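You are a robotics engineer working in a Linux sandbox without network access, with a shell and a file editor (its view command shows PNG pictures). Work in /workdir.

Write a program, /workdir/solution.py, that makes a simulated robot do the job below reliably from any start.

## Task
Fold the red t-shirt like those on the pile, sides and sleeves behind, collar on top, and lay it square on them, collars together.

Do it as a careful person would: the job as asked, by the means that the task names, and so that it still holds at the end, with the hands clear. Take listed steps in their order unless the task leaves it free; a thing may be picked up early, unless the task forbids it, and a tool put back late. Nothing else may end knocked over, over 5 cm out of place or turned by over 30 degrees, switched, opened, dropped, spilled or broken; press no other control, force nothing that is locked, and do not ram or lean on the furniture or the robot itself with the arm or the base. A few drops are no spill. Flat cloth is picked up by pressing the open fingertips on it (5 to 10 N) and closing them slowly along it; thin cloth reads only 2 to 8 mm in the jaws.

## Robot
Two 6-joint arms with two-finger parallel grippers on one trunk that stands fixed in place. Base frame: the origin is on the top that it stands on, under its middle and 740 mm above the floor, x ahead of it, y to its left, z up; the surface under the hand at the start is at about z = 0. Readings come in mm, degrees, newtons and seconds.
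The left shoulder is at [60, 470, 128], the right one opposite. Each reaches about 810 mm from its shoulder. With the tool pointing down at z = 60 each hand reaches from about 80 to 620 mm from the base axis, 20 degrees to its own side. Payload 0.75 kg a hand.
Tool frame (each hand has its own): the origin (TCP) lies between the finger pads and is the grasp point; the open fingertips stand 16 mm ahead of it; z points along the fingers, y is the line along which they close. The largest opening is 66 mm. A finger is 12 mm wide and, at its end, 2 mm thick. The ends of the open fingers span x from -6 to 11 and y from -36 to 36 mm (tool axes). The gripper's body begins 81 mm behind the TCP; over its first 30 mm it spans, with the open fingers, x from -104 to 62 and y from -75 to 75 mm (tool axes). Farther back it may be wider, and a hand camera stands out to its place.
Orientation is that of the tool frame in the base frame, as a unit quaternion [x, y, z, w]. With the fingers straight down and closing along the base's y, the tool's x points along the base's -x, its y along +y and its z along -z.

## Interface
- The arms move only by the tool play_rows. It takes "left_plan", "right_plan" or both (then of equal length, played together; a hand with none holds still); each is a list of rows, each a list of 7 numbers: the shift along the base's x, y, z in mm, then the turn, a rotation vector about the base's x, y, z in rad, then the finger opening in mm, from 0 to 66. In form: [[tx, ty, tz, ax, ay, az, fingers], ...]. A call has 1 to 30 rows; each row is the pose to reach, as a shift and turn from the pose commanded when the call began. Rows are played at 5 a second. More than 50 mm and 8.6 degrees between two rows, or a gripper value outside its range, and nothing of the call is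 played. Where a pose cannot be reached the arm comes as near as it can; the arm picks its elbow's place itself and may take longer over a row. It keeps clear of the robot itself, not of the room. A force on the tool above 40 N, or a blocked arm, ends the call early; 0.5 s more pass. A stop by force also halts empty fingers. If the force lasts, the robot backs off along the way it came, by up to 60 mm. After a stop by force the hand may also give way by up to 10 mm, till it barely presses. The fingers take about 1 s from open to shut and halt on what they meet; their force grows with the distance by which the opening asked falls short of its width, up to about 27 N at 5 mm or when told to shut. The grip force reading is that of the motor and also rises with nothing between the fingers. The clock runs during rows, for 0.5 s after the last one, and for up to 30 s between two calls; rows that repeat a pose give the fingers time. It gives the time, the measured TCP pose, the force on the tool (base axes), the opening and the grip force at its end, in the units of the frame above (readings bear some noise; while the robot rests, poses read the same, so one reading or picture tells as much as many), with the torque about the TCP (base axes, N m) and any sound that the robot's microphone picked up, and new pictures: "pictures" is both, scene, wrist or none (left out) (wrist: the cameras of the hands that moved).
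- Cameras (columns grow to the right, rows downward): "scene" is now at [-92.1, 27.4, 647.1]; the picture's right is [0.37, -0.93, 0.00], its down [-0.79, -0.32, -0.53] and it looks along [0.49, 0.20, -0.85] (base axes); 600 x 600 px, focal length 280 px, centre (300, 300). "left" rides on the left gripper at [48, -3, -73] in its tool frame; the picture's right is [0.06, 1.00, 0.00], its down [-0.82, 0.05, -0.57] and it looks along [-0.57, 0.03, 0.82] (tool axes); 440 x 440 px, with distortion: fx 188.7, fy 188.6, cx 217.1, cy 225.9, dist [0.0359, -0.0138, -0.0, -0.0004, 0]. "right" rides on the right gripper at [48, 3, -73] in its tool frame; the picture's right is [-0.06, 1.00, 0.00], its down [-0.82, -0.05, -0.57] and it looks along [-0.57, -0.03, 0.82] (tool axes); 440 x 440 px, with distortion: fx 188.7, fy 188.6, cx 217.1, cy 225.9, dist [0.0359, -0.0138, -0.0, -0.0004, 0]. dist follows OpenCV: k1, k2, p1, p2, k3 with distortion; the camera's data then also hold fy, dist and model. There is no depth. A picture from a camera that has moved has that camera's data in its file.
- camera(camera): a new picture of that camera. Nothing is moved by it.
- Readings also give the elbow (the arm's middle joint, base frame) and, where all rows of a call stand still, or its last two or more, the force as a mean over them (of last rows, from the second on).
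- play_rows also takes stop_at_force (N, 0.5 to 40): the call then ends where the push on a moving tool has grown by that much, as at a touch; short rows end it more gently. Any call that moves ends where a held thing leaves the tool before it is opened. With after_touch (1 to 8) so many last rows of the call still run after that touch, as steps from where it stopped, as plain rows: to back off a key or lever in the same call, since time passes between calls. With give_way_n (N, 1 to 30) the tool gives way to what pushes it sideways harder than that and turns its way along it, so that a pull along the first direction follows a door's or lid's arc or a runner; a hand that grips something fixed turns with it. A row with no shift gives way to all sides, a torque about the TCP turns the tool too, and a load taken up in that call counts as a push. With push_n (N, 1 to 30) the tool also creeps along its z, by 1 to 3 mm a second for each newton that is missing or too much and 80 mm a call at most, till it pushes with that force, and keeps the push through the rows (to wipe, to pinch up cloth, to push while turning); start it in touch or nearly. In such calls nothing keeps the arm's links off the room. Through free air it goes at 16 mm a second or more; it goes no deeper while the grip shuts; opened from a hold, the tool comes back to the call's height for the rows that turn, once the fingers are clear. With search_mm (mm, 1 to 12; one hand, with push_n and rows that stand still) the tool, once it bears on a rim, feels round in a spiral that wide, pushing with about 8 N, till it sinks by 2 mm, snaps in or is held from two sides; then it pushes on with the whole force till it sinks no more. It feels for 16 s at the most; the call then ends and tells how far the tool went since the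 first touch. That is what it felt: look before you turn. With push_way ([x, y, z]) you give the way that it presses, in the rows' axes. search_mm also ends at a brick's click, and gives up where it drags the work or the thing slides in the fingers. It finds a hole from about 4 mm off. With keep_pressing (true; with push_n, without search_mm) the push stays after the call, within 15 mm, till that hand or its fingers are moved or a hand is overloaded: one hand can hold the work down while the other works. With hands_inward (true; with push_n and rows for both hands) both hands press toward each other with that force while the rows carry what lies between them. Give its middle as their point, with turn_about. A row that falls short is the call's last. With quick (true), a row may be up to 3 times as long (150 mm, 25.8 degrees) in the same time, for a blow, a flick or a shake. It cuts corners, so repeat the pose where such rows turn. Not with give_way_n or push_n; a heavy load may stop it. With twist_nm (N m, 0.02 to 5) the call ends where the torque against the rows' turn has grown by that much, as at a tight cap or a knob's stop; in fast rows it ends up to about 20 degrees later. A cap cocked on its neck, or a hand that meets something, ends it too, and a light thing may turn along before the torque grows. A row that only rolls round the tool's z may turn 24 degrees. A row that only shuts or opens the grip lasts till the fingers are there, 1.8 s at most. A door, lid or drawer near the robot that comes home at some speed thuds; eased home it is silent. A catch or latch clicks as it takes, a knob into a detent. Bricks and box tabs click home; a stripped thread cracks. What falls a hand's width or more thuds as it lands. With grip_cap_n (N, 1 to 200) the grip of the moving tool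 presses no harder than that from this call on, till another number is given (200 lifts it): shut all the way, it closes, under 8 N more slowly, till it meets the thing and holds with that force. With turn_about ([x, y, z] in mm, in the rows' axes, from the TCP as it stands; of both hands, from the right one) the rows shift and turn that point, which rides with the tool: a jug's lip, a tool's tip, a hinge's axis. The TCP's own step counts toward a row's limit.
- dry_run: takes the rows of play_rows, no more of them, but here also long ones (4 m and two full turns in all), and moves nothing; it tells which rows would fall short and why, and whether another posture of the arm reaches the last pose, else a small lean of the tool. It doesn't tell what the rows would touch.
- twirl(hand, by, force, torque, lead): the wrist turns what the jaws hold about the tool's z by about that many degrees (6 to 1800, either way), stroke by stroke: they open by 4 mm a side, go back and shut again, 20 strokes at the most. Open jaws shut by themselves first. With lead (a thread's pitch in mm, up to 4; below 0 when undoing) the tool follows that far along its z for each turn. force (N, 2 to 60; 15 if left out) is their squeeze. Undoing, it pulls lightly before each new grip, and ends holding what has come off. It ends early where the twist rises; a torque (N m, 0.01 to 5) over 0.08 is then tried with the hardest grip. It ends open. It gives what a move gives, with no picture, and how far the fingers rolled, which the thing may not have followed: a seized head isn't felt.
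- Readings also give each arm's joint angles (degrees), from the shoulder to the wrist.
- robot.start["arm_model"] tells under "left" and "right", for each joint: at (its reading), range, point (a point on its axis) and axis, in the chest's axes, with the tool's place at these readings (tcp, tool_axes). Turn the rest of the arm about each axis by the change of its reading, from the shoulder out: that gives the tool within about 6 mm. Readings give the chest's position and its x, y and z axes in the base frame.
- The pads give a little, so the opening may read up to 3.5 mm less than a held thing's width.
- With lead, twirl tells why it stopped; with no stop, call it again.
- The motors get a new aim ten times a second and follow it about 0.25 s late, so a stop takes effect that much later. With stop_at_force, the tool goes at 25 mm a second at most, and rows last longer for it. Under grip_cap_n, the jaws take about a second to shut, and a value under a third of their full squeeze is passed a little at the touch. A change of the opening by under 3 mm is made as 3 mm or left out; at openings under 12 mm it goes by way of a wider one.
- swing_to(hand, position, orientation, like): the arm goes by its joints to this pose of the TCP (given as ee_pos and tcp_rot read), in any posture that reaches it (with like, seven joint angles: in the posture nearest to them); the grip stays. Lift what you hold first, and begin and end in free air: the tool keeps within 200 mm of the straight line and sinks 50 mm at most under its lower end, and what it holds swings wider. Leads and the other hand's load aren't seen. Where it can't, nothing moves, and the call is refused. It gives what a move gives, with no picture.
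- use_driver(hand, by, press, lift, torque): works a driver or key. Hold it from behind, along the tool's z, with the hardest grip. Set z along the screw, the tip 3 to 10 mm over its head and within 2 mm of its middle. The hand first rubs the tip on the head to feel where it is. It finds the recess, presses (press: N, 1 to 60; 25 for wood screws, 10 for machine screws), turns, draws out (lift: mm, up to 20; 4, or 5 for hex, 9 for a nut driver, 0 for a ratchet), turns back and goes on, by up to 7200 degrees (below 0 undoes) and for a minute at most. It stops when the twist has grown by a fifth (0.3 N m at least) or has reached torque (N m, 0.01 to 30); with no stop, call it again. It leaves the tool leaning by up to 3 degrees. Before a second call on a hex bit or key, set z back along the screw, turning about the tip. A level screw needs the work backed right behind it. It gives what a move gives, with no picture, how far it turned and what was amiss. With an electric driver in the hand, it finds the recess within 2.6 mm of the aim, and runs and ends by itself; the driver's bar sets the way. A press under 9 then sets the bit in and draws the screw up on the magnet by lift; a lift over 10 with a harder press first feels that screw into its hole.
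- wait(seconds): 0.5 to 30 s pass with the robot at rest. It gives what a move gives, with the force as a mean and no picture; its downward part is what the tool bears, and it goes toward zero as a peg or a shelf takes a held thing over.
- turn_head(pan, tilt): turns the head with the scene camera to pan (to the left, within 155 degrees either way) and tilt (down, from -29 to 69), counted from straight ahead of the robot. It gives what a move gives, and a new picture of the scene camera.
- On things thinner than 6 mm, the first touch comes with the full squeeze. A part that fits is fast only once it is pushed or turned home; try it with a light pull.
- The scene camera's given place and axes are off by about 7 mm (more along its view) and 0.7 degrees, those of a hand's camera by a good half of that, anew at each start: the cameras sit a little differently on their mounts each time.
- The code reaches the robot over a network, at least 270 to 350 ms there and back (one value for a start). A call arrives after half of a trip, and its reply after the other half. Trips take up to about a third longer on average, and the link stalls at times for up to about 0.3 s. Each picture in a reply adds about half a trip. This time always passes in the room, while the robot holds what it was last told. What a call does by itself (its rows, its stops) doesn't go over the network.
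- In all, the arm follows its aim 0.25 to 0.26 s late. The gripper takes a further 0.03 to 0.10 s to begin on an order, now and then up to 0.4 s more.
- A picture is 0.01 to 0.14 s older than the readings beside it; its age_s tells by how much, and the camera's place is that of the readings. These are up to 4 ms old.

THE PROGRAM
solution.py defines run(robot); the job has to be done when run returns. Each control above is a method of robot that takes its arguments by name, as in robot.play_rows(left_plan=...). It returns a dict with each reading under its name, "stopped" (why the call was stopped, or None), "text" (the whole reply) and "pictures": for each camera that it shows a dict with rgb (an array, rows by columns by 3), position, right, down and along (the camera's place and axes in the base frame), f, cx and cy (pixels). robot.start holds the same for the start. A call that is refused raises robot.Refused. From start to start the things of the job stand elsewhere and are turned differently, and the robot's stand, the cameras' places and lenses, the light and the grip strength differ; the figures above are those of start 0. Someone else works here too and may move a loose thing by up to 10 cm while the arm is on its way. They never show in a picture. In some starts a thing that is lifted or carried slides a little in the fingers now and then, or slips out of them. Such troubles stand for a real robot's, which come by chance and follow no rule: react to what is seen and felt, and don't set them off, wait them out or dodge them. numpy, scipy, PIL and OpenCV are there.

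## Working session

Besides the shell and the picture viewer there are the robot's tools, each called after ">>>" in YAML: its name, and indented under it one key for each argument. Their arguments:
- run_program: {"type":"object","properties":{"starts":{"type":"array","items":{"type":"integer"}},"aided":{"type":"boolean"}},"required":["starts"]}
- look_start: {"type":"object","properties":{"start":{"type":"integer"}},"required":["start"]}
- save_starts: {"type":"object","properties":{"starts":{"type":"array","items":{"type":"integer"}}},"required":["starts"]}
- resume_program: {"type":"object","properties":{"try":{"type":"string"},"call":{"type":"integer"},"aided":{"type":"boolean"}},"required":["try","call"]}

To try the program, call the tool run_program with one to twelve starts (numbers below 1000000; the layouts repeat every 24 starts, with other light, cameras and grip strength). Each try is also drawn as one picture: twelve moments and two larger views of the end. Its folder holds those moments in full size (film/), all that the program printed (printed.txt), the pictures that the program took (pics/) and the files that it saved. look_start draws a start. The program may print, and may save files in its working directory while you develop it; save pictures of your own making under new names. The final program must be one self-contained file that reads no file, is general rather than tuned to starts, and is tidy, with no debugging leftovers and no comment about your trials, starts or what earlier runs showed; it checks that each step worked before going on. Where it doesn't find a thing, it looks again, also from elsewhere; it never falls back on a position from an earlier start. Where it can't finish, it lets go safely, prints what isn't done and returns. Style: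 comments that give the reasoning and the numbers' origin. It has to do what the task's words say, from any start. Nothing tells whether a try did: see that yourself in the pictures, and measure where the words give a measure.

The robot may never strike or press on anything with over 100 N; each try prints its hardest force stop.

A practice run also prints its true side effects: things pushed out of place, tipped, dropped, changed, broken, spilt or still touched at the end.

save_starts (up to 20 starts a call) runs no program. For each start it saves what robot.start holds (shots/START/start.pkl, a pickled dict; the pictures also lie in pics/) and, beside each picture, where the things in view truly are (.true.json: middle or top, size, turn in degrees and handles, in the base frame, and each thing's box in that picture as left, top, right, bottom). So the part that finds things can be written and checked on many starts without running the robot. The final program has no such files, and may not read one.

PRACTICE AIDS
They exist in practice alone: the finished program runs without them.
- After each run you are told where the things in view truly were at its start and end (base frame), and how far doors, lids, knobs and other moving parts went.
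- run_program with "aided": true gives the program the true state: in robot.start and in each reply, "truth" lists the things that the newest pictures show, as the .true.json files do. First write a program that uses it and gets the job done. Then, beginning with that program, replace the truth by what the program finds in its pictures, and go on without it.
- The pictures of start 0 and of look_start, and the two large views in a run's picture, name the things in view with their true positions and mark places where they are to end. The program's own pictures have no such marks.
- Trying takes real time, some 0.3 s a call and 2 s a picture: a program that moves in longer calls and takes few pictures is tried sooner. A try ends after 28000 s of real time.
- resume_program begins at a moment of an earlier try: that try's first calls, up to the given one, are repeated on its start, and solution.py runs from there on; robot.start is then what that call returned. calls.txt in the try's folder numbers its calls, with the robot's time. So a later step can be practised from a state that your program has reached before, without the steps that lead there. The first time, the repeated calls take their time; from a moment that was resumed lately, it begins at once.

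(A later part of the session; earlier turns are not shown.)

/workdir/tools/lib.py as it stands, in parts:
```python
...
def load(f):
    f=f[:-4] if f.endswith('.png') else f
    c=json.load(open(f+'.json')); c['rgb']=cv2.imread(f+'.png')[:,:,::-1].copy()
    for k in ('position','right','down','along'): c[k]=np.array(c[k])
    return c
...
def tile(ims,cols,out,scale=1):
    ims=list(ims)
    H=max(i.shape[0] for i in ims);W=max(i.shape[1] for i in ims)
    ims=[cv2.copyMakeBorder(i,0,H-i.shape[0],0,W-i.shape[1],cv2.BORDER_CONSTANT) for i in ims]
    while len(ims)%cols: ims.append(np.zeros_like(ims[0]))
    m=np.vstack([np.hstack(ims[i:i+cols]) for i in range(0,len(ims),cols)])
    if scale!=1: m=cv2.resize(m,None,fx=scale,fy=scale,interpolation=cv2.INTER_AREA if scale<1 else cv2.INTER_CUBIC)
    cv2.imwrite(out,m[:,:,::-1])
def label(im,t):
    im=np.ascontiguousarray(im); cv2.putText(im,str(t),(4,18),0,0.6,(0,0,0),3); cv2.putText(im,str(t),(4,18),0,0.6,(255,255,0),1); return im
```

>>> run_program:
  starts: [1,4,7,8,10,11,16,18,23,9,19,2]
  aided: true

```text
start 1: the program ran to its end; ended at 34 s after 10 calls; force stops 0; side effects: none; picture: runs/007_start1/film.png
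truly, at the start (base frame, mm): red t-shirt middle [90.0, 149.0, 32.0], its own corners (two of the hem, then the upper outer ends) [[44.0, 151.0, 2.0], [90.0, 135.0, 1.0], [141.0, 72.0, 1.0], [78.0, 257.0, 4.0]], the middle of its top edge [140.0, 176.0, 2.0], 21% lying open; softener bottle middle [550.0, -560.0, 125.0], turned -98.0 degrees; laundry soap middle [560.0, -450.0, 18.0], turned -78.0 degrees; plastic bowl middle [490.0, 600.0, 48.0], turned -90.0 degrees; folded blue t-shirt middle [118.0, -197.0, 31.0], turned -79.0 degrees; folded green t-shirt middle [120.0, -199.0, 10.0], turned -82.0 degrees
truly, at the end (base frame, mm): red t-shirt middle [448.0, 92.0, 19.0], its own corners (two of the hem, then the upper outer ends) [[521.0, 144.0, 5.0], [489.0, -13.0, 1.0], [489.0, -22.0, 8.0], [453.0, 331.0, 6.0]], the middle of its top edge [469.0, 88.0, 6.0], 34% lying open
sh inset 30 direct True back 620.0
[-85.9  19.9 650.8]
   truth [[44.0, 151.0, 2.0], [90.0, 135.0, 1.0], [141.0, 72.0, 1.0], [78.0, 257.0, 4.0]] [140.0, 176.0, 2.0] 0.21 103.0
above left t 3.5 real 11 [60.3, 231.5, 44.3] cmd [ 61.1 232.2  45. ] [0.1, -0.4, 5.1] w 50.0 0.1 None
shut left t 12.1 real 82 [59.5, 229.5, 19.5] cmd [ 59.5 229.5  19.5] [-0.4, 2.6, 9.7] w 3.2 33.4 None
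up left t 16.3 real 115 [435.3, 21.4, 543.9] cmd [420.  30. 570.] [2.2, -2.0, -2.6] w 3.1 33.0 None
   truth [[474.0, -25.0, 211.0], [409.0, 54.0, 60.0], [442.0, 1.0, 100.0], [447.0, 12.0, 524.0]] [474.0, -6.0, 325.0] 0.14 550.0
trail left t 19.8 real 138 [420.3, 397.0, 195.1] cmd [420. 400. 200.] [-0.5, -1.2, 0.6] w 3.1 33.0 None
   truth [[510.0, 223.0, 2.0], [430.0, 84.0, 2.0], [416.0, 36.0, 1.0], [418.0, 401.0, 179.0]] [471.0, 261.0, 17.0] 0.3 198.0
above right t 22.4 real 157 [405.5, 64.5, 41.5] cmd [413.5  65.9  45. ] [-0.1, 0.1, 4.3] w 50.0 0.1 None
shut right t 26.8 real 194 [412.0, 66.3, 18.0] cmd [412.   66.3  18. ] [-5.1, -8.1, 7.0] w 4.3 32.5 None
ODD None ['right hand out of reach, approached as far as the arm can: row 5 (row 5: the arm is stretched; short by 42.0 mm and 10.0 degrees)']
spread left t 28.9 real 215 [420.0, 351.5, 292.4] cmd [420.  351.5 292.4] [-7.4, 3.0, -6.5] w 3.1 32.8 None
spread right t 28.9 real 215 [416.5, 38.5, 232.8] cmd [416.5  38.5 232.8] [-2.9, -3.5, -4.8] w 4.1 33.1 None
   truth [[491.0, 217.0, 2.0], [458.0, 51.0, 185.0], [434.0, 42.0, 198.0], [419.0, 357.0, 276.0]] [448.0, 205.0, 115.0] 0.24 295.0
ODD None ['right hand out of reach, approached as far as the arm can: row 2 (row 2: the arm is stretched; short by 51.0 mm and 7.0 degrees)']
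laid left t 30.4 real 227 [454.6, 365.4, 354.9] cmd [454.6 365.4 354.9] [-7.6, 1.8, -5.8] w 3.1 33.1 None
laid right t 30.4 real 227 [436.6, 28.8, 266.8] cmd [436.6  28.8 266.8] [1.8, 2.6, -5.8] w 4.1 33.0 None
   truth [[513.0, 233.0, 43.0], [481.0, 47.0, 221.0], [457.0, 36.0, 234.0], [456.0, 369.0, 337.0]] [486.0, 216.0, 177.0] 0.22 356.0
ODD None ['right hand out of reach, approached as far as the arm can: row 4 (row 4: the arm is stretched; short by 100.0 mm and 0.0 degrees)']
   truth [[521.0, 144.0, 5.0], [489.0, -13.0, 1.0], [489.0, -22.0, 8.0], [453.0, 331.0, 6.0]] [469.0, 88.0, 6.0] 0.34 69.0
end left t 33.9 real 255 [451.1, 382.6, 460.4] cmd [451.1 382.6 460.4] [-8.4, 1.0, -11.6] w 49.7 0.2 None
end right t 33.9 real 255 [436.1, 27.7, 273.7] cmd [436.1  27.7 273.7] [4.8, 8.4, -1.1] w 49.5 0.0 None

start 4: the program ran to its end; ended at 31 s after 10 calls; force stops 0; side effects: child tee is still touched; picture: runs/007_start4/film.png
truly, at the start (base frame, mm): red t-shirt middle [93.0, 211.0, 32.0], its own corners (two of the hem, then the upper outer ends) [[48.0, 223.0, 2.0], [89.0, 197.0, 1.0], [125.0, 125.0, 1.0], [105.0, 319.0, 4.0]], the middle of its top edge [148.0, 227.0, 2.0], 21% lying open; softener bottle middle [500.0, -510.0, 125.0], turned -98.0 degrees; laundry soap middle [510.0, -400.0, 18.0], turned -78.0 degrees; folded blue t-shirt middle [79.0, -213.0, 31.0], turned -97.0 degrees
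truly, at the end (base frame, mm): red t-shirt middle [216.0, 195.0, 13.0], its own corners (two of the hem, then the upper outer ends) [[368.0, 184.0, 2.0], [258.0, 9.0, 2.0], [198.0, -13.0, 11.0], [209.0, 413.0, 48.0]], the middle of its top edge [278.0, 224.0, 6.0], 45% lying open; folded blue t-shirt middle [79.0, -213.0, 31.0], turned -97.0 degrees; folded green t-shirt middle [76.0, -228.0, 10.0], turned -100.0 degrees; plastic bowl middle [440.0, 650.0, 48.0], turned -90.0 degrees; laundry soap middle [510.0, -400.0, 18.0], turned -78.0 degrees
   truth [[48.0, 223.0, 2.0], [89.0, 197.0, 1.0], [125.0, 125.0, 1.0], [105.0, 319.0, 4.0]] [148.0, 227.0, 2.0] 0.21 103.0
mode 10 inset 30 direct False back 570.0
[-85.9  19.7 650.9]
   truth [[48.0, 223.0, 2.0], [89.0, 197.0, 1.0], [125.0, 125.0, 1.0], [105.0, 319.0, 4.0]] [148.0, 227.0, 2.0] 0.21 103.0
above left t 3.5 real 10 [81.8, 297.0, 49.7] cmd [ 83.8 297.8  45. ] [-0.6, 0.0, 4.6] w 50.0 0.1 None
shut left t 7.3 real 51 [82.5, 292.6, 18.4] cmd [ 83.8 297.8  10. ] [-2.1, -1.0, 21.3] w 3.0 33.0 None
up left t 11.4 real 96 [373.6, 25.0, 564.6] cmd [370.  30. 570.] [-7.4, 9.8, -14.1] w 2.9 32.5 None
   truth [[487.0, 64.0, 250.0], [406.0, 103.0, 98.0], [393.0, 11.0, 117.0], [388.0, 13.0, 553.0]] [461.0, 44.0, 353.0] 0.13 573.0
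trail left t 14.7 real 123 [370.5, 398.0, 202.2] cmd [370. 400. 200.] [0.6, -1.3, 3.6] w 2.9 32.4 None
   truth [[443.0, 244.0, 11.0], [427.0, 115.0, 1.0], [389.0, 22.0, 3.0], [375.0, 399.0, 186.0]] [448.0, 266.0, 20.0] 0.31 202.0
above right t 17.2 real 141 [394.9, 118.4, 43.4] cmd [398.3 123.6  45. ] [1.0, 2.2, 4.5] w 50.0 0.0 None
shut right t 20.9 real 176 [394.9, 126.7, 20.6] cmd [398.3 123.6  10. ] [0.6, 2.2, 9.9] w 7.2 24.0 None
spread left t 24.5 real 209 [368.1, 392.1, 447.7] cmd [370. 410. 450.] [-5.9, -8.3, -10.4] w 3.0 33.2 None
spread right t 24.5 real 209 [360.4, -4.0, 428.9] cmd [370. -30. 450.] [4.9, 16.4, 1.8] w 6.8 22.1 None
   truth [[394.0, 135.0, 227.0], [372.0, -31.0, 329.0], [336.0, -71.0, 372.0], [376.0, 392.0, 431.0]] [421.0, 144.0, 402.0] 0.24 447.0
laid left t 28.0 real 248 [207.4, 397.9, 64.8] cmd [210. 410.  60.] [0.9, -17.0, 2.9] w 3.0 32.8 None
laid right t 28.0 real 248 [200.2, -13.6, 40.7] cmd [210. -30.  30.] [0.3, 14.4, 1.8] w 6.8 22.6 None
   truth [[340.0, 113.0, 2.0], [242.0, -63.0, 2.0], [192.0, -87.0, 15.0], [208.0, 401.0, 50.0]] [248.0, 141.0, 8.0] 0.39 71.0
   truth [[368.0, 184.0, 2.0], [258.0, 9.0, 2.0], [198.0, -13.0, 11.0], [209.0, 413.0, 48.0]] [278.0, 224.0, 6.0] 0.45 69.0

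start 7: the program ran to its end; ended at 10 s after 4 calls; force stops 1, the hardest at 43 N; side effects: none; picture: runs/007_start7/film.png
truly, at the start (base frame, mm): red t-shirt middle [105.0, 160.0, 32.0], its own corners (two of the hem, then the upper outer ends) [[58.0, 159.0, 2.0], [105.0, 145.0, 1.0], [158.0, 85.0, 1.0], [87.0, 267.0, 4.0]], the middle of its top edge [153.0, 189.0, 2.0], 21% lying open; softener bottle middle [550.0, -560.0, 125.0], turned -98.0 degrees; laundry soap middle [560.0, -450.0, 18.0], turned -78.0 degrees; plastic bowl middle [490.0, 600.0, 48.0], turned -90.0 degrees
truly, at the end (base frame, mm): red t-shirt middle [101.0, 157.0, 27.0], its own corners (two of the hem, then the upper outer ends) [[56.0, 154.0, 2.0], [104.0, 142.0, 1.0], [159.0, 84.0, 1.0], [89.0, 262.0, 1.0]], the middle of its top edge [153.0, 189.0, 2.0], 21% lying open; softener bottle middle [550.0, -560.0, 125.0], turned -98.0 degrees; laundry soap middle [560.0, -450.0, 18.0], turned -78.0 degrees
   truth [[58.0, 159.0, 2.0], [105.0, 145.0, 1.0], [158.0, 85.0, 1.0], [87.0, 267.0, 4.0]] [153.0, 189.0, 2.0] 0.21 103.0
mode 6 inset 30 direct True back 620.0
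[-85.9  19.8 650.8]
   truth [[58.0, 159.0, 2.0], [105.0, 145.0, 1.0], [158.0, 85.0, 1.0], [87.0, 267.0, 4.0]] [153.0, 189.0, 2.0] 0.21 103.0
above left t 3.4 real 10 [74.9, 241.0, 46.3] cmd [ 73.9 240.   45. ] [0.7, -0.7, 6.0] w 50.0 0.0 None
ODD stopped in row 4 (left hand): the force on the tool passed its limit at 43 N (the readings are from after the stop); the commanded pose is now the measured one ['stops so far: 1, the hardest at 43 N', 'stopped in row 4 (left hand): the force on the tool passed its limit at 43 N (the readings are from after the stop); the commanded pose is now the measured one']
shut left t 5.1 real 31 [75.7, 234.8, 18.7] cmd [ 75.7 234.8  18.7] [0.9, 1.1, 5.2] w 38.8 1.0 stopped in row 4 (left hand): the force on the tool passed its limit at 43 N (the readings are from after the stop); the commanded pose is now the measured one
up left t 9.4 real 55 [423.4, 20.8, 560.6] cmd [420.  30. 570.] [-4.5, 5.1, -3.8] w 0.0 19.4 None
   truth [[56.0, 154.0, 2.0], [104.0, 142.0, 1.0], [159.0, 84.0, 1.0], [89.0, 262.0, 1.0]] [153.0, 189.0, 2.0] 0.21 80.0

start 8: the program ran to its end; ended at 34 s after 10 calls; force stops 0; side effects: child tee is still touched; picture: runs/007_start8/film.png
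truly, at the start (base frame, mm): red t-shirt middle [74.0, 167.0, 32.0], its own corners (two of the hem, then the upper outer ends) [[28.0, 173.0, 2.0], [72.0, 153.0, 1.0], [117.0, 86.0, 1.0], [71.0, 276.0, 4.0]], the middle of its top edge [126.0, 190.0, 2.0], 21% lying open; softener bottle middle [550.0, -460.0, 125.0], turned -98.0 degrees; laundry soap middle [560.0, -350.0, 18.0], turned -78.0 degrees; plastic bowl middle [490.0, 700.0, 48.0], turned -90.0 degrees; folded blue t-shirt middle [134.0, -191.0, 31.0], turned -71.0 degrees; folded green t-shirt middle [137.0, -197.0, 10.0], turned -73.0 degrees
truly, at the end (base frame, mm): red t-shirt middle [460.0, 427.0, 162.0], its own corners (two of the hem, then the upper outer ends) [[478.0, 498.0, 92.0], [395.0, 383.0, 1.0], [505.0, 407.0, 11.0], [460.0, 419.0, 436.0]], the middle of its top edge [563.0, 434.0, 208.0], 14% lying open; folded blue t-shirt middle [134.0, -191.0, 31.0], turned -71.0 degrees; folded green t-shirt middle [137.0, -197.0, 10.0], turned -73.0 degrees; laundry soap middle [560.0, -350.0, 18.0], turned -78.0 degrees
   truth [[28.0, 173.0, 2.0], [72.0, 153.0, 1.0], [117.0, 86.0, 1.0], [71.0, 276.0, 4.0]] [126.0, 190.0, 2.0] 0.21 103.0
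mode push inset 18 direct False back 620.0
[-85.7  20.  651.1]
   truth [[28.0, 173.0, 2.0], [72.0, 153.0, 1.0], [117.0, 86.0, 1.0], [71.0, 276.0, 4.0]] [126.0, 190.0, 2.0] 0.21 103.0
above left t 3.6 real 10 [62.1, 264.7, 46.1] cmd [ 63.  259.9  45. ] [1.2, -0.7, 4.2] w 50.1 0.1 None
shut left t 11.9 real 82 [61.6, 262.7, 18.5] cmd [ 61.6 262.7  18.5] [-0.5, -0.3, 8.5] w 2.6 11.4 None
up left t 16.0 real 114 [420.8, 27.9, 556.7] cmd [420.  30. 570.] [-9.0, 11.6, -15.7] w 2.5 11.0 None
   truth [[456.0, 136.0, 235.0], [393.0, 101.0, 75.0], [500.0, 63.0, 103.0], [430.0, 15.0, 553.0]] [456.0, 96.0, 337.0] 0.14 564.0
trail left t 19.3 real 136 [417.7, 403.7, 195.8] cmd [420. 400. 200.] [2.4, -1.4, 3.5] w 2.5 11.4 None
   truth [[439.0, 230.0, 1.0], [383.0, 116.0, 2.0], [519.0, 92.0, 1.0], [422.0, 404.0, 183.0]] [451.0, 269.0, 2.0] 0.35 194.0
above right t 21.8 real 153 [400.0, 119.6, 47.6] cmd [399.4 123.3  45. ] [0.1, 2.1, 4.4] w 50.1 0.0 None
shut right t 25.9 real 186 [403.3, 126.3, 26.0] cmd [403.3 126.3  26. ] [-7.4, -12.1, 9.0] w 3.6 14.9 None
ODD None ['right hand out of reach, approached as far as the arm can: row 9 (row 9: the arm is stretched; short by 40.0 mm and 5.0 degrees)']
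spread left t 28.8 real 211 [417.6, 393.3, 444.4] cmd [417.6 393.3 444.4] [-7.6, -6.6, -12.5] w 2.6 11.9 None
spread right t 28.8 real 211 [414.4, -2.6, 382.4] cmd [414.4  -2.6 382.4] [1.1, 6.5, -5.0] w 3.0 24.5 None
   truth [[392.0, 190.0, 202.0], [418.0, 44.0, 212.0], [456.0, 35.0, 149.0], [426.0, 393.0, 433.0]] [446.0, 238.0, 246.0] 0.19 442.0
ODD None ['right hand out of reach, approached as far as the arm can: row 1 (row 1: the arm is stretched; short by 32.0 mm and 5.0 degrees)']
laid left t 29.9 real 220 [447.0, 396.9, 446.3] cmd [447.  396.9 446.3] [-8.8, -6.9, -12.0] w 2.7 12.1 None
laid right t 29.9 real 220 [416.2, -2.5, 389.0] cmd [416.2  -2.5 389. ] [0.1, 8.2, -3.4] w 3.0 24.7 None
   truth [[414.0, 192.0, 207.0], [429.0, 43.0, 218.0], [471.0, 33.0, 158.0], [456.0, 396.0, 435.0]] [475.0, 234.0, 254.0] 0.19 445.0
   truth [[478.0, 497.0, 92.0], [395.0, 383.0, 1.0], [505.0, 407.0, 11.0], [460.0, 419.0, 436.0]] [563.0, 434.0, 208.0] 0.14 446.0

start 10: the program ran to its end; ended at 29 s after 10 calls; force stops 0; side effects: none; picture: runs/007_start10/film.png
truly, at the start (base frame, mm): red t-shirt middle [144.0, 50.0, 32.0], its own corners (two of the hem, then the upper outer ends) [[98.0, 50.0, 2.0], [144.0, 36.0, 1.0], [198.0, -26.0, 1.0], [128.0, 157.0, 4.0]], the middle of its top edge [194.0, 79.0, 2.0], 21% lying open; softener bottle middle [550.0, -560.0, 125.0], turned -98.0 degrees; laundry soap middle [560.0, -450.0, 18.0], turned -78.0 degrees; folded blue t-shirt middle [70.0, -214.0, 31.0], turned -88.0 degrees
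truly, at the end (base frame, mm): red t-shirt middle [450.0, 216.0, 15.0], its own corners (two of the hem, then the upper outer ends) [[452.0, 348.0, 1.0], [453.0, 123.0, 1.0], [445.0, -21.0, 13.0], [471.0, 435.0, 3.0]], the middle of its top edge [530.0, 212.0, 2.0], 33% lying open
inset 18 direct True back 620.0
[-85.9  19.8 650.9]
   truth [[98.0, 50.0, 2.0], [144.0, 36.0, 1.0], [198.0, -26.0, 1.0], [128.0, 157.0, 4.0]] [194.0, 79.0, 2.0] 0.21 103.0
above left t 3.4 real 9 [117.7, 142.2, 47.9] cmd [119.5 141.2  45. ] [0.8, -2.1, 4.7] w 50.0 0.0 None
shut left t 7.7 real 48 [115.6, 136.0, 19.2] cmd [119.5 141.2  10. ] [-2.1, 0.4, 16.3] w 2.9 27.1 None
up left t 11.8 real 81 [422.5, 26.5, 560.7] cmd [420.  30. 570.] [-9.6, 11.0, -16.0] w 2.9 26.6 None
   truth [[516.0, 33.0, 235.0], [463.0, 83.0, 87.0], [393.0, 30.0, 108.0], [431.0, 16.0, 558.0]] [488.0, 32.0, 340.0] 0.13 571.0
trail left t 15.3 real 104 [418.5, 401.4, 203.8] cmd [420. 400. 200.] [1.2, -1.4, 3.4] w 2.9 26.4 None
   truth [[405.0, 286.0, 2.0], [483.0, 113.0, 2.0], [442.0, 35.0, 5.0], [424.0, 401.0, 192.0]] [489.0, 277.0, 4.0] 0.33 207.0
above right t 18.8 real 125 [438.4, 49.4, 42.9] cmd [436.5  52.1  45. ] [4.6, 7.0, 2.8] w 50.0 0.1 None
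shut right t 22.7 real 147 [442.3, 46.0, 17.2] cmd [436.5  52.1  10. ] [-7.8, -12.9, 7.1] w 2.3 20.5 None
ODD None ['right hand out of reach, approached as far as the arm can: row 5 (row 5: the arm is stretched; short by 10.0 mm and 2.0 degrees)']
spread left t 24.9 real 164 [417.7, 364.3, 294.0] cmd [417.7 364.3 294. ] [-8.6, 3.7, -8.0] w 2.9 27.3 None
spread right t 24.9 real 164 [420.9, 18.1, 283.1] cmd [420.9  18.1 283.1] [-3.9, -5.6, -2.0] w 2.2 20.5 None
   truth [[417.0, 309.0, 2.0], [475.0, 110.0, 2.0], [423.0, 18.0, 268.0], [423.0, 363.0, 282.0]] [493.0, 207.0, 121.0] 0.28 297.0
ODD None ['right hand out of reach, approached as far as the arm can: row 1 (row 1: the arm is stretched; short by 26.0 mm and 4.0 degrees)']
laid left t 26.3 real 176 [440.2, 372.5, 334.3] cmd [440.2 372.5 334.3] [-9.4, 1.7, -8.5] w 2.9 26.8 None
laid right t 26.3 real 176 [432.0, 12.2, 298.9] cmd [432.   12.2 298.9] [-1.1, -2.0, -0.2] w 2.2 20.7 None
   truth [[453.0, 348.0, 2.0], [453.0, 121.0, 2.0], [435.0, 13.0, 284.0], [447.0, 371.0, 323.0]] [523.0, 211.0, 164.0] 0.27 337.0
ODD None ['right hand out of reach, approached as far as the arm can: row 4 (row 4: the arm is stretched; short by 101.0 mm and 0.0 degrees)']
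   truth [[452.0, 348.0, 1.0], [453.0, 123.0, 1.0], [445.0, -21.0, 13.0], [471.0, 435.0, 3.0]] [530.0, 212.0, 2.0] 0.33 44.0
end left t 28.9 real 197 [442.0, 389.4, 436.5] cmd [442.  389.4 436.5] [-9.8, 2.0, -13.0] w 49.9 0.0 None
end right t 28.9 real 197 [432.4, 12.7, 299.5] cmd [432.4  12.7 299.5] [0.1, -0.1, -1.0] w 49.9 0.1 None

start 11: the program ran to its end; ended at 9 s after 4 calls; force stops 1, the hardest at 43 N; side effects: none; picture: runs/007_start11/film.png
truly, at the start (base frame, mm): red t-shirt middle [174.0, 90.0, 32.0], its own corners (two of the hem, then the upper outer ends) [[128.0, 86.0, 2.0], [176.0, 76.0, 1.0], [234.0, 20.0, 1.0], [148.0, 195.0, 4.0]], the middle of its top edge [220.0, 124.0, 2.0], 21% lying open; softener bottle middle [600.0, -510.0, 125.0], turned -98.0 degrees; laundry soap middle [610.0, -400.0, 18.0], turned -78.0 degrees; plastic bowl middle [540.0, 650.0, 48.0], turned -90.0 degrees; folded blue t-shirt middle [78.0, -225.0, 31.0], turned -87.0 degrees; folded green t-shirt middle [79.0, -232.0, 10.0], turned -90.0 degrees
truly, at the end (base frame, mm): red t-shirt middle [174.0, 88.0, 27.0], its own corners (two of the hem, then the upper outer ends) [[128.0, 82.0, 2.0], [177.0, 73.0, 1.0], [236.0, 20.0, 1.0], [151.0, 189.0, 1.0]], the middle of its top edge [221.0, 124.0, 2.0], 21% lying open; softener bottle middle [600.0, -510.0, 125.0], turned -98.0 degrees; laundry soap middle [610.0, -400.0, 18.0], turned -78.0 degrees; folded blue t-shirt middle [78.0, -225.0, 31.0], turned -87.0 degrees; folded green t-shirt middle [79.0, -232.0, 10.0], turned -90.0 degrees
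   truth [[128.0, 86.0, 2.0], [176.0, 76.0, 1.0], [234.0, 20.0, 1.0], [148.0, 195.0, 4.0]] [220.0, 124.0, 2.0] 0.21 103.0
mode 6 inset 18 direct False back 670.0
[-85.7  19.8 650.9]
   truth [[128.0, 86.0, 2.0], [176.0, 76.0, 1.0], [234.0, 20.0, 1.0], [148.0, 195.0, 4.0]] [220.0, 124.0, 2.0] 0.21 103.0
above left t 3.4 real 11 [139.7, 177.1, 49.6] cmd [141.8 178.1  45. ] [1.2, -1.7, 5.6] w 50.0 0.0 None
ODD stopped in row 4 (left hand): the force on the tool passed its limit at 43 N (the readings are from after the stop); the commanded pose is now the measured one ['stops so far: 1, the hardest at 43 N', 'stopped in row 4 (left hand): the force on the tool passed its limit at 43 N (the readings are from after the stop); the commanded pose is now the measured one']
shut left t 5.3 real 43 [143.3, 172.0, 22.4] cmd [143.3 172.   22.4] [1.0, 0.9, 2.3] w 38.6 0.1 stopped in row 4 (left hand): the force on the tool passed its limit at 43 N (the readings are from after the stop); the commanded pose is now the measured one
ODD None ['left hand out of reach, approached as far as the arm can: row 11 (row 11: the arm is stretched; short by 39.0 mm and 2.0 degrees)', 'stops so far: 1, the hardest at 43 N']
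up left t 8.9 real 66 [462.1, 64.9, 569.3] cmd [462.1  64.9 569.3] [-0.1, 0.0, 3.3] w 0.0 20.7 None
   truth [[128.0, 82.0, 2.0], [177.0, 73.0, 1.0], [236.0, 20.0, 1.0], [151.0, 189.0, 1.0]] [221.0, 124.0, 2.0] 0.21 80.0

start 16: the program ran to its end; ended at 7 s after 4 calls; force stops 0; side effects: none; picture: runs/007_start16/film.png
truly, at the start (base frame, mm): red t-shirt middle [15.0, 179.0, 32.0], its own corners (two of the hem, then the upper outer ends) [[-31.0, 172.0, 2.0], [17.0, 165.0, 1.0], [79.0, 113.0, 1.0], [-18.0, 283.0, 4.0]], the middle of its top edge [59.0, 216.0, 2.0], 21% lying open; softener bottle middle [500.0, -510.0, 125.0], turned -98.0 degrees; laundry soap middle [510.0, -400.0, 18.0], turned -78.0 degrees; folded blue t-shirt middle [107.0, -203.0, 31.0], turned -118.0 degrees; folded green t-shirt middle [100.0, -205.0, 10.0], turned -121.0 degrees
truly, at the end (base frame, mm): red t-shirt middle [15.0, 179.0, 32.0], its own corners (two of the hem, then the upper outer ends) [[-31.0, 172.0, 2.0], [17.0, 165.0, 1.0], [79.0, 113.0, 1.0], [-18.0, 283.0, 4.0]], the middle of its top edge [59.0, 216.0, 2.0], 21% lying open; softener bottle middle [500.0, -510.0, 125.0], turned -98.0 degrees; laundry soap middle [510.0, -400.0, 18.0], turned -78.0 degrees; folded blue t-shirt middle [107.0, -203.0, 31.0], turned -118.0 degrees; folded green t-shirt middle [100.0, -205.0, 10.0], turned -121.0 degrees
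   truth [[-31.0, 172.0, 2.0], [17.0, 165.0, 1.0], [79.0, 113.0, 1.0], [-18.0, 283.0, 4.0]] [59.0, 216.0, 2.0] 0.21 103.0
mode push inset 30 direct True back 570.0
[-85.9  19.8 650.8]
   truth [[-31.0, 172.0, 2.0], [17.0, 165.0, 1.0], [79.0, 113.0, 1.0], [-18.0, 283.0, 4.0]] [59.0, 216.0, 2.0] 0.21 103.0
ODD None ['left hand out of reach, approached as far as the arm can: row 5 (row 5: joint 6 at its end (1 is at the shoulder); short by 48.0 mm and 20.0 degrees)']
above left t 3.7 real 6 [89.7, 289.0, 234.1] cmd [ 89.7 289.  234.1] [1.5, -3.4, 5.0] w 50.0 0.0 None
ODD None ['left hand out of reach, approached as far as the arm can: row 1 (row 1: joint 6 at its end (1 is at the shoulder); short by 29.0 mm and 8.0 degrees)']
shut left t 5.0 real 8 [90.1, 288.1, 232.4] cmd [ 90.1 288.1 232.4] [0.2, -5.7, 6.5] w 50.0 0.1 None
ODD None ['left hand out of reach, approached as far as the arm can: row 1 (row 1: joint 6 at its end (1 is at the shoulder); short by 50.0 mm and 22.0 degrees)']
up left t 6.8 real 11 [90.1, 288.3, 232.2] cmd [ 90.1 288.3 232.2] [0.8, -2.8, 1.2] w 0.0 22.9 None
   truth [[-31.0, 172.0, 2.0], [17.0, 165.0, 1.0], [79.0, 113.0, 1.0], [-18.0, 283.0, 4.0]] [59.0, 216.0, 2.0] 0.21 103.0

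start 18: the program ran to its end; ended at 40 s after 10 calls; force stops 0; side effects: child tee is still touched; picture: runs/007_start18/film.png
truly, at the start (base frame, mm): red t-shirt middle [92.0, 149.0, 32.0], its own corners (two of the hem, then the upper outer ends) [[47.0, 157.0, 2.0], [90.0, 135.0, 1.0], [131.0, 65.0, 1.0], [95.0, 257.0, 4.0]], the middle of its top edge [146.0, 169.0, 2.0], 21% lying open; softener bottle middle [550.0, -560.0, 125.0], turned -98.0 degrees; laundry soap middle [560.0, -450.0, 18.0], turned -78.0 degrees; plastic bowl middle [490.0, 600.0, 48.0], turned -90.0 degrees; folded blue t-shirt middle [138.0, -198.0, 31.0], turned -68.0 degrees; folded green t-shirt middle [140.0, -206.0, 10.0], turned -71.0 degrees
truly, at the end (base frame, mm): red t-shirt middle [480.0, 407.0, 151.0], its own corners (two of the hem, then the upper outer ends) [[395.0, 434.0, 77.0], [551.0, 403.0, 2.0], [451.0, 342.0, 1.0], [465.0, 406.0, 410.0]], the middle of its top edge [551.0, 413.0, 192.0], 13% lying open; folded blue t-shirt middle [138.0, -198.0, 31.0], turned -68.0 degrees; folded green t-shirt middle [140.0, -206.0, 10.0], turned -71.0 degrees; plastic bowl middle [490.0, 600.0, 48.0], turned -90.0 degrees
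   truth [[47.0, 157.0, 2.0], [90.0, 135.0, 1.0], [131.0, 65.0, 1.0], [95.0, 257.0, 4.0]] [146.0, 169.0, 2.0] 0.21 103.0
mode 10 inset 30 direct False back 620.0
[-85.8  19.9 650.9]
   truth [[47.0, 157.0, 2.0], [90.0, 135.0, 1.0], [131.0, 65.0, 1.0], [95.0, 257.0, 4.0]] [146.0, 169.0, 2.0] 0.21 103.0
above left t 3.7 real 10 [80.0, 232.0, 51.1] cmd [ 80.3 230.8  45. ] [1.1, -1.2, 5.9] w 50.0 0.0 None
shut left t 12.4 real 93 [78.2, 224.3, 20.6] cmd [ 80.3 230.8  10. ] [-1.5, -1.5, 20.4] w 7.7 3.0 None
up left t 16.8 real 126 [424.4, 22.9, 560.8] cmd [420.  30. 570.] [-3.5, 1.8, -3.1] w 2.3 19.1 None
   truth [[427.0, -65.0, 215.0], [450.0, 59.0, 55.0], [384.0, -48.0, 101.0], [437.0, 10.0, 536.0]] [468.0, -7.0, 328.0] 0.16 558.0
trail left t 20.5 real 150 [419.2, 398.9, 201.3] cmd [420. 400. 200.] [0.6, -0.8, 3.3] w 2.3 19.2 None
   truth [[542.0, 190.0, 18.0], [468.0, 38.0, 4.0], [417.0, 25.0, 6.0], [416.0, 403.0, 181.0]] [474.0, 266.0, 13.0] 0.39 197.0
above right t 23.0 real 167 [452.1, 64.1, 42.3] cmd [450.8  62.6  45. ] [1.1, 2.5, 2.9] w 50.0 0.1 None
shut right t 31.6 real 226 [460.4, 63.6, 25.9] cmd [450.8  62.6  10. ] [2.7, 2.1, 12.8] w 8.8 4.0 None
ODD None ['right hand out of reach, approached as far as the arm can: row 8 (row 8: the arm is stretched; short by 21.0 mm and 3.0 degrees)']
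spread left t 34.6 real 248 [423.6, 397.3, 402.9] cmd [423.6 397.3 402.9] [-0.9, -0.9, -5.8] w 2.3 19.9 None
spread right t 34.6 real 248 [424.0, -9.4, 378.3] cmd [424.   -9.4 378.3] [0.6, 2.3, -6.3] w 4.7 20.7 None
   truth [[484.0, 149.0, 155.0], [432.0, -15.0, 357.0], [413.0, -48.0, 349.0], [424.0, 400.0, 381.0]] [489.0, 176.0, 314.0] 0.28 397.0
ODD None ['right hand out of reach, approached as far as the arm can: row 1 (row 1: the arm is stretched; short by 35.0 mm and 6.0 degrees)']
laid left t 36.1 real 258 [461.6, 402.8, 431.7] cmd [461.6 402.8 431.7] [-8.7, -0.7, -9.4] w 2.3 19.7 None
laid right t 36.1 real 258 [439.3, -13.4, 389.0] cmd [439.3 -13.4 389. ] [1.5, 2.3, -4.6] w 4.7 20.3 None
   truth [[502.0, 161.0, 166.0], [449.0, -17.0, 357.0], [428.0, -46.0, 344.0], [465.0, 404.0, 409.0]] [515.0, 178.0, 338.0] 0.27 426.0
   truth [[396.0, 438.0, 77.0], [551.0, 403.0, 2.0], [451.0, 342.0, 1.0], [465.0, 406.0, 410.0]] [551.0, 412.0, 192.0] 0.13 426.0

start 23: the program ran to its end; ended at 10 s after 4 calls; force stops 1, the hardest at 40 N; side effects: none; picture: runs/007_start23/film.png
truly, at the start (base frame, mm): red t-shirt middle [85.0, 159.0, 32.0], its own corners (two of the hem, then the upper outer ends) [[39.0, 159.0, 2.0], [85.0, 145.0, 1.0], [138.0, 83.0, 1.0], [71.0, 266.0, 4.0]], the middle of its top edge [135.0, 187.0, 2.0], 21% lying open; softener bottle middle [550.0, -560.0, 125.0], turned -98.0 degrees; laundry soap middle [560.0, -450.0, 18.0], turned -78.0 degrees; folded blue t-shirt middle [104.0, -200.0, 31.0], turned -69.0 degrees; folded green t-shirt middle [107.0, -207.0, 10.0], turned -72.0 degrees
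truly, at the end (base frame, mm): red t-shirt middle [84.0, 156.0, 28.0], its own corners (two of the hem, then the upper outer ends) [[39.0, 154.0, 2.0], [86.0, 142.0, 1.0], [140.0, 82.0, 1.0], [66.0, 262.0, 2.0]], the middle of its top edge [135.0, 187.0, 2.0], 21% lying open; softener bottle middle [550.0, -560.0, 125.0], turned -98.0 degrees; laundry soap middle [560.0, -450.0, 18.0], turned -78.0 degrees; folded blue t-shirt middle [104.0, -200.0, 31.0], turned -69.0 degrees; folded green t-shirt middle [107.0, -207.0, 10.0], turned -72.0 degrees
   truth [[39.0, 159.0, 2.0], [85.0, 145.0, 1.0], [138.0, 83.0, 1.0], [71.0, 266.0, 4.0]] [135.0, 187.0, 2.0] 0.21 103.0
mode 6 inset 30 direct True back 620.0
[-85.8  19.9 651. ]
   truth [[39.0, 159.0, 2.0], [85.0, 145.0, 1.0], [138.0, 83.0, 1.0], [71.0, 266.0, 4.0]] [135.0, 187.0, 2.0] 0.21 103.0
above left t 3.4 real 8 [52.3, 248.6, 47.2] cmd [ 52.7 242.2  45. ] [0.6, -1.5, 5.4] w 50.2 0.1 None
ODD stopped in row 4 (left hand): the force on the tool passed its limit at 40 N (the readings are from after the stop); the commanded pose is now the measured one ['stops so far: 1, the hardest at 40 N', 'stopped in row 4 (left hand): the force on the tool passed its limit at 40 N (the readings are from after the stop); the commanded pose is now the measured one']
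shut left t 5.3 real 28 [51.1, 237.5, 18.9] cmd [ 51.1 237.5  18.9] [-1.0, 0.7, 2.3] w 48.6 0.4 stopped in row 4 (left hand): the force on the tool passed its limit at 40 N (the readings are from after the stop); the commanded pose is now the measured one
up left t 9.6 real 55 [422.8, 25.6, 562.3] cmd [420.  30. 570.] [-6.1, 6.5, -9.8] w 0.0 25.5 None
   truth [[39.0, 154.0, 2.0], [86.0, 142.0, 1.0], [140.0, 82.0, 1.0], [66.0, 262.0, 2.0]] [135.0, 187.0, 2.0] 0.21 81.0

start 9: the program ran to its end; ended at 36 s after 10 calls; force stops 0; side effects: child tee is still touched; picture: runs/007_start9/film.png
truly, at the start (base frame, mm): red t-shirt middle [22.0, 209.0, 32.0], its own corners (two of the hem, then the upper outer ends) [[-20.0, 227.0, 2.0], [17.0, 196.0, 1.0], [41.0, 119.0, 1.0], [50.0, 314.0, 4.0]], the middle of its top edge [79.0, 216.0, 2.0], 21% lying open; softener bottle middle [500.0, -510.0, 125.0], turned -98.0 degrees; laundry soap middle [510.0, -400.0, 18.0], turned -78.0 degrees; plastic bowl middle [440.0, 650.0, 48.0], turned -90.0 degrees
truly, at the end (base frame, mm): red t-shirt middle [292.0, 175.0, 9.0], its own corners (two of the hem, then the upper outer ends) [[366.0, 120.0, 2.0], [210.0, -65.0, 11.0], [489.0, 66.0, 4.0], [200.0, 425.0, 41.0]], the middle of its top edge [402.0, 306.0, 2.0], 67% lying open; folded blue t-shirt middle [86.0, -187.0, 31.0], turned -93.0 degrees; folded green t-shirt middle [84.0, -198.0, 10.0], turned -95.0 degrees; plastic bowl middle [440.0, 650.0, 48.0], turned -90.0 degrees; laundry soap middle [510.0, -400.0, 18.0], turned -78.0 degrees
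   truth [[-20.0, 227.0, 2.0], [17.0, 196.0, 1.0], [41.0, 119.0, 1.0], [50.0, 314.0, 4.0]] [79.0, 216.0, 2.0] 0.21 103.0
mode push inset 18 direct False back 570.0
[-85.8  20.  650.9]
   truth [[-20.0, 227.0, 2.0], [17.0, 196.0, 1.0], [41.0, 119.0, 1.0], [50.0, 314.0, 4.0]] [79.0, 216.0, 2.0] 0.21 103.0
above left t 3.7 real 10 [36.8, 299.1, 48.2] cmd [ 36.8 301.8  45. ] [0.2, -0.4, 5.0] w 49.9 0.1 None
shut left t 12.0 real 74 [36.6, 298.5, 18.2] cmd [ 36.6 298.5  18.2] [0.0, 0.9, 12.8] w 2.2 5.8 None
up left t 16.1 real 104 [370.9, 26.6, 561.3] cmd [370.  30. 570.] [-6.2, 10.5, -14.4] w 2.2 5.6 None
   truth [[460.0, 63.0, 193.0], [386.0, 123.0, 44.0], [455.0, 46.0, 75.0], [383.0, 9.0, 531.0]] [423.0, 59.0, 305.0] 0.15 547.0
trail left t 19.4 real 126 [367.9, 398.6, 198.7] cmd [370. 400. 200.] [0.3, -0.6, 2.5] w 2.2 5.6 None
   truth [[404.0, 190.0, 3.0], [332.0, -20.0, 4.0], [468.0, 61.0, 3.0], [362.0, 407.0, 175.0]] [343.0, 261.0, 13.0] 0.45 186.0
above right t 21.8 real 142 [335.3, -0.4, 45.2] cmd [338.4  -3.2  45. ] [1.4, 2.5, 4.7] w 49.9 0.0 None
shut right t 26.4 real 171 [336.7, 2.3, 18.4] cmd [336.7   2.3  18.4] [-3.6, -6.1, 5.3] w 3.7 27.0 None
spread left t 29.7 real 195 [372.1, 406.8, 445.1] cmd [370. 410. 450.] [-5.5, -0.4, -9.6] w 2.2 6.1 None
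spread right t 29.7 real 195 [374.4, -24.8, 432.0] cmd [370. -30. 450.] [-2.9, -1.4, -9.1] w 3.5 27.2 None
   truth [[369.0, 139.0, 181.0], [386.0, -21.0, 418.0], [412.0, 66.0, 122.0], [369.0, 413.0, 418.0]] [385.0, 308.0, 197.0] 0.26 433.0
laid left t 33.4 real 224 [209.1, 408.5, 58.5] cmd [210. 410.  60.] [0.8, -1.3, 4.6] w 2.2 5.5 None
laid right t 33.4 real 224 [210.9, -34.4, 26.5] cmd [210. -30.  30.] [0.2, 1.9, 3.1] w 3.5 27.4 None
   truth [[366.0, 120.0, 2.0], [218.0, -43.0, 13.0], [489.0, 66.0, 3.0], [201.0, 425.0, 41.0]] [402.0, 306.0, 2.0] 0.65 55.0
   truth [[366.0, 120.0, 2.0], [210.0, -65.0, 11.0], [489.0, 66.0, 4.0], [200.0, 425.0, 41.0]] [402.0, 306.0, 2.0] 0.67 54.0

start 19: the program ran to its end; ended at 10 s after 4 calls; force stops 0; side effects: none; picture: runs/007_start19/film.png
truly, at the start (base frame, mm): red t-shirt middle [81.0, 205.0, 32.0], its own corners (two of the hem, then the upper outer ends) [[37.0, 192.0, 2.0], [85.0, 191.0, 1.0], [153.0, 146.0, 1.0], [37.0, 304.0, 4.0]], the middle of its top edge [121.0, 246.0, 2.0], 21% lying open; softener bottle middle [550.0, -460.0, 125.0], turned -98.0 degrees; laundry soap middle [560.0, -350.0, 18.0], turned -78.0 degrees; plastic bowl middle [490.0, 700.0, 48.0], turned -90.0 degrees
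truly, at the end (base frame, mm): red t-shirt middle [79.0, 205.0, 28.0], its own corners (two of the hem, then the upper outer ends) [[36.0, 192.0, 2.0], [85.0, 191.0, 1.0], [153.0, 146.0, 1.0], [38.0, 305.0, 10.0]], the middle of its top edge [121.0, 246.0, 2.0], 21% lying open; softener bottle middle [550.0, -460.0, 125.0], turned -98.0 degrees; laundry soap middle [560.0, -350.0, 18.0], turned -78.0 degrees
   truth [[37.0, 192.0, 2.0], [85.0, 191.0, 1.0], [153.0, 146.0, 1.0], [37.0, 304.0, 4.0]] [121.0, 246.0, 2.0] 0.21 103.0
mode 10 inset 18 direct True back 620.0
[-85.9  19.9 650.9]
   truth [[37.0, 192.0, 2.0], [85.0, 191.0, 1.0], [153.0, 146.0, 1.0], [37.0, 304.0, 4.0]] [121.0, 246.0, 2.0] 0.21 103.0
above left t 4.0 real 9 [34.1, 284.5, 48.8] cmd [ 32.9 286.5  45. ] [-0.2, -1.1, 5.4] w 50.0 0.0 None
ODD None ["left hand out of reach, approached as far as the arm can: row 2 (row 2: the arm would meet the robot's body; short by 4.0 mm and 0.0 degrees)"]
shut left t 5.6 real 27 [34.1, 284.4, 18.5] cmd [ 34.1 284.4  18.5] [-0.5, 0.1, 7.7] w 49.8 0.0 None
up left t 9.8 real 48 [421.6, 27.7, 558.9] cmd [420.  30. 570.] [-9.7, 9.9, -14.9] w 0.0 22.8 None
   truth [[36.0, 192.0, 2.0], [85.0, 191.0, 1.0], [153.0, 146.0, 1.0], [38.0, 305.0, 10.0]] [121.0, 246.0, 2.0] 0.21 81.0

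start 2: the program ran to its end; ended at 0 s after 1 calls; force stops 0; side effects: none; picture: runs/007_start2/film.png
truly, at the start (base frame, mm): red t-shirt middle [51.0, 211.0, 32.0], its own corners (two of the hem, then the upper outer ends) [[5.0, 208.0, 2.0], [52.0, 197.0, 1.0], [110.0, 141.0, 1.0], [26.0, 317.0, 4.0]], the middle of its top edge [97.0, 245.0, 2.0], 21% lying open; softener bottle middle [500.0, -510.0, 125.0], turned -98.0 degrees; laundry soap middle [510.0, -400.0, 18.0], turned -78.0 degrees; folded blue t-shirt middle [176.0, -184.0, 31.0], turned -64.0 degrees; folded green t-shirt middle [178.0, -194.0, 10.0], turned -67.0 degrees; plastic bowl middle [440.0, 650.0, 48.0], turned -90.0 degrees
truly, at the end (base frame, mm): red t-shirt middle [51.0, 211.0, 32.0], its own corners (two of the hem, then the upper outer ends) [[5.0, 208.0, 2.0], [52.0, 197.0, 1.0], [110.0, 141.0, 1.0], [26.0, 317.0, 4.0]], the middle of its top edge [97.0, 245.0, 2.0], 21% lying open; softener bottle middle [500.0, -510.0, 125.0], turned -98.0 degrees; laundry soap middle [510.0, -400.0, 18.0], turned -78.0 degrees; folded blue t-shirt middle [176.0, -184.0, 31.0], turned -64.0 degrees; folded green t-shirt middle [178.0, -194.0, 10.0], turned -67.0 degrees; plastic bowl middle [440.0, 650.0, 48.0], turned -90.0 degrees
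   truth [[5.0, 208.0, 2.0], [52.0, 197.0, 1.0], [110.0, 141.0, 1.0], [26.0, 317.0, 4.0]] [97.0, 245.0, 2.0] 0.21 103.0
mode 6 inset 18 direct False back 570.0
refused no such method
```

```bash
cd /workdir; python3 - <<'E'
exec(open('/workdir/tools/lib.py').read())
ims=[]
for s in [1,4,8,10,18,9]:
    fs=sorted(glob.glob(f'runs/007_start{s}/pics/*_scene.png'))
    print(s,[os.path.basename(f)[:3] for f in fs])
    for f in fs[2:4]+fs[4:5]+fs[-1:]:
        c=load(f); ims.append(label(c['rgb'][30:430,60:520].copy(),f'{s} {os.path.basename(f)[:3]}'))
tile(ims[:12],4,'out/a.png');tile(ims[12:],4,'out/b.png')
E
```

```text
1 ['000', '001', '005', '006', '010', '011', '012']
4 ['000', '001', '005', '006', '010', '011', '012']
8 ['000', '001', '005', '006', '010', '011', '012']
10 ['000', '001', '005', '006', '010', '011', '012']
18 ['000', '001', '005', '006', '010', '011', '012']
9 ['000', '001', '005', '006', '010', '011', '012']
```

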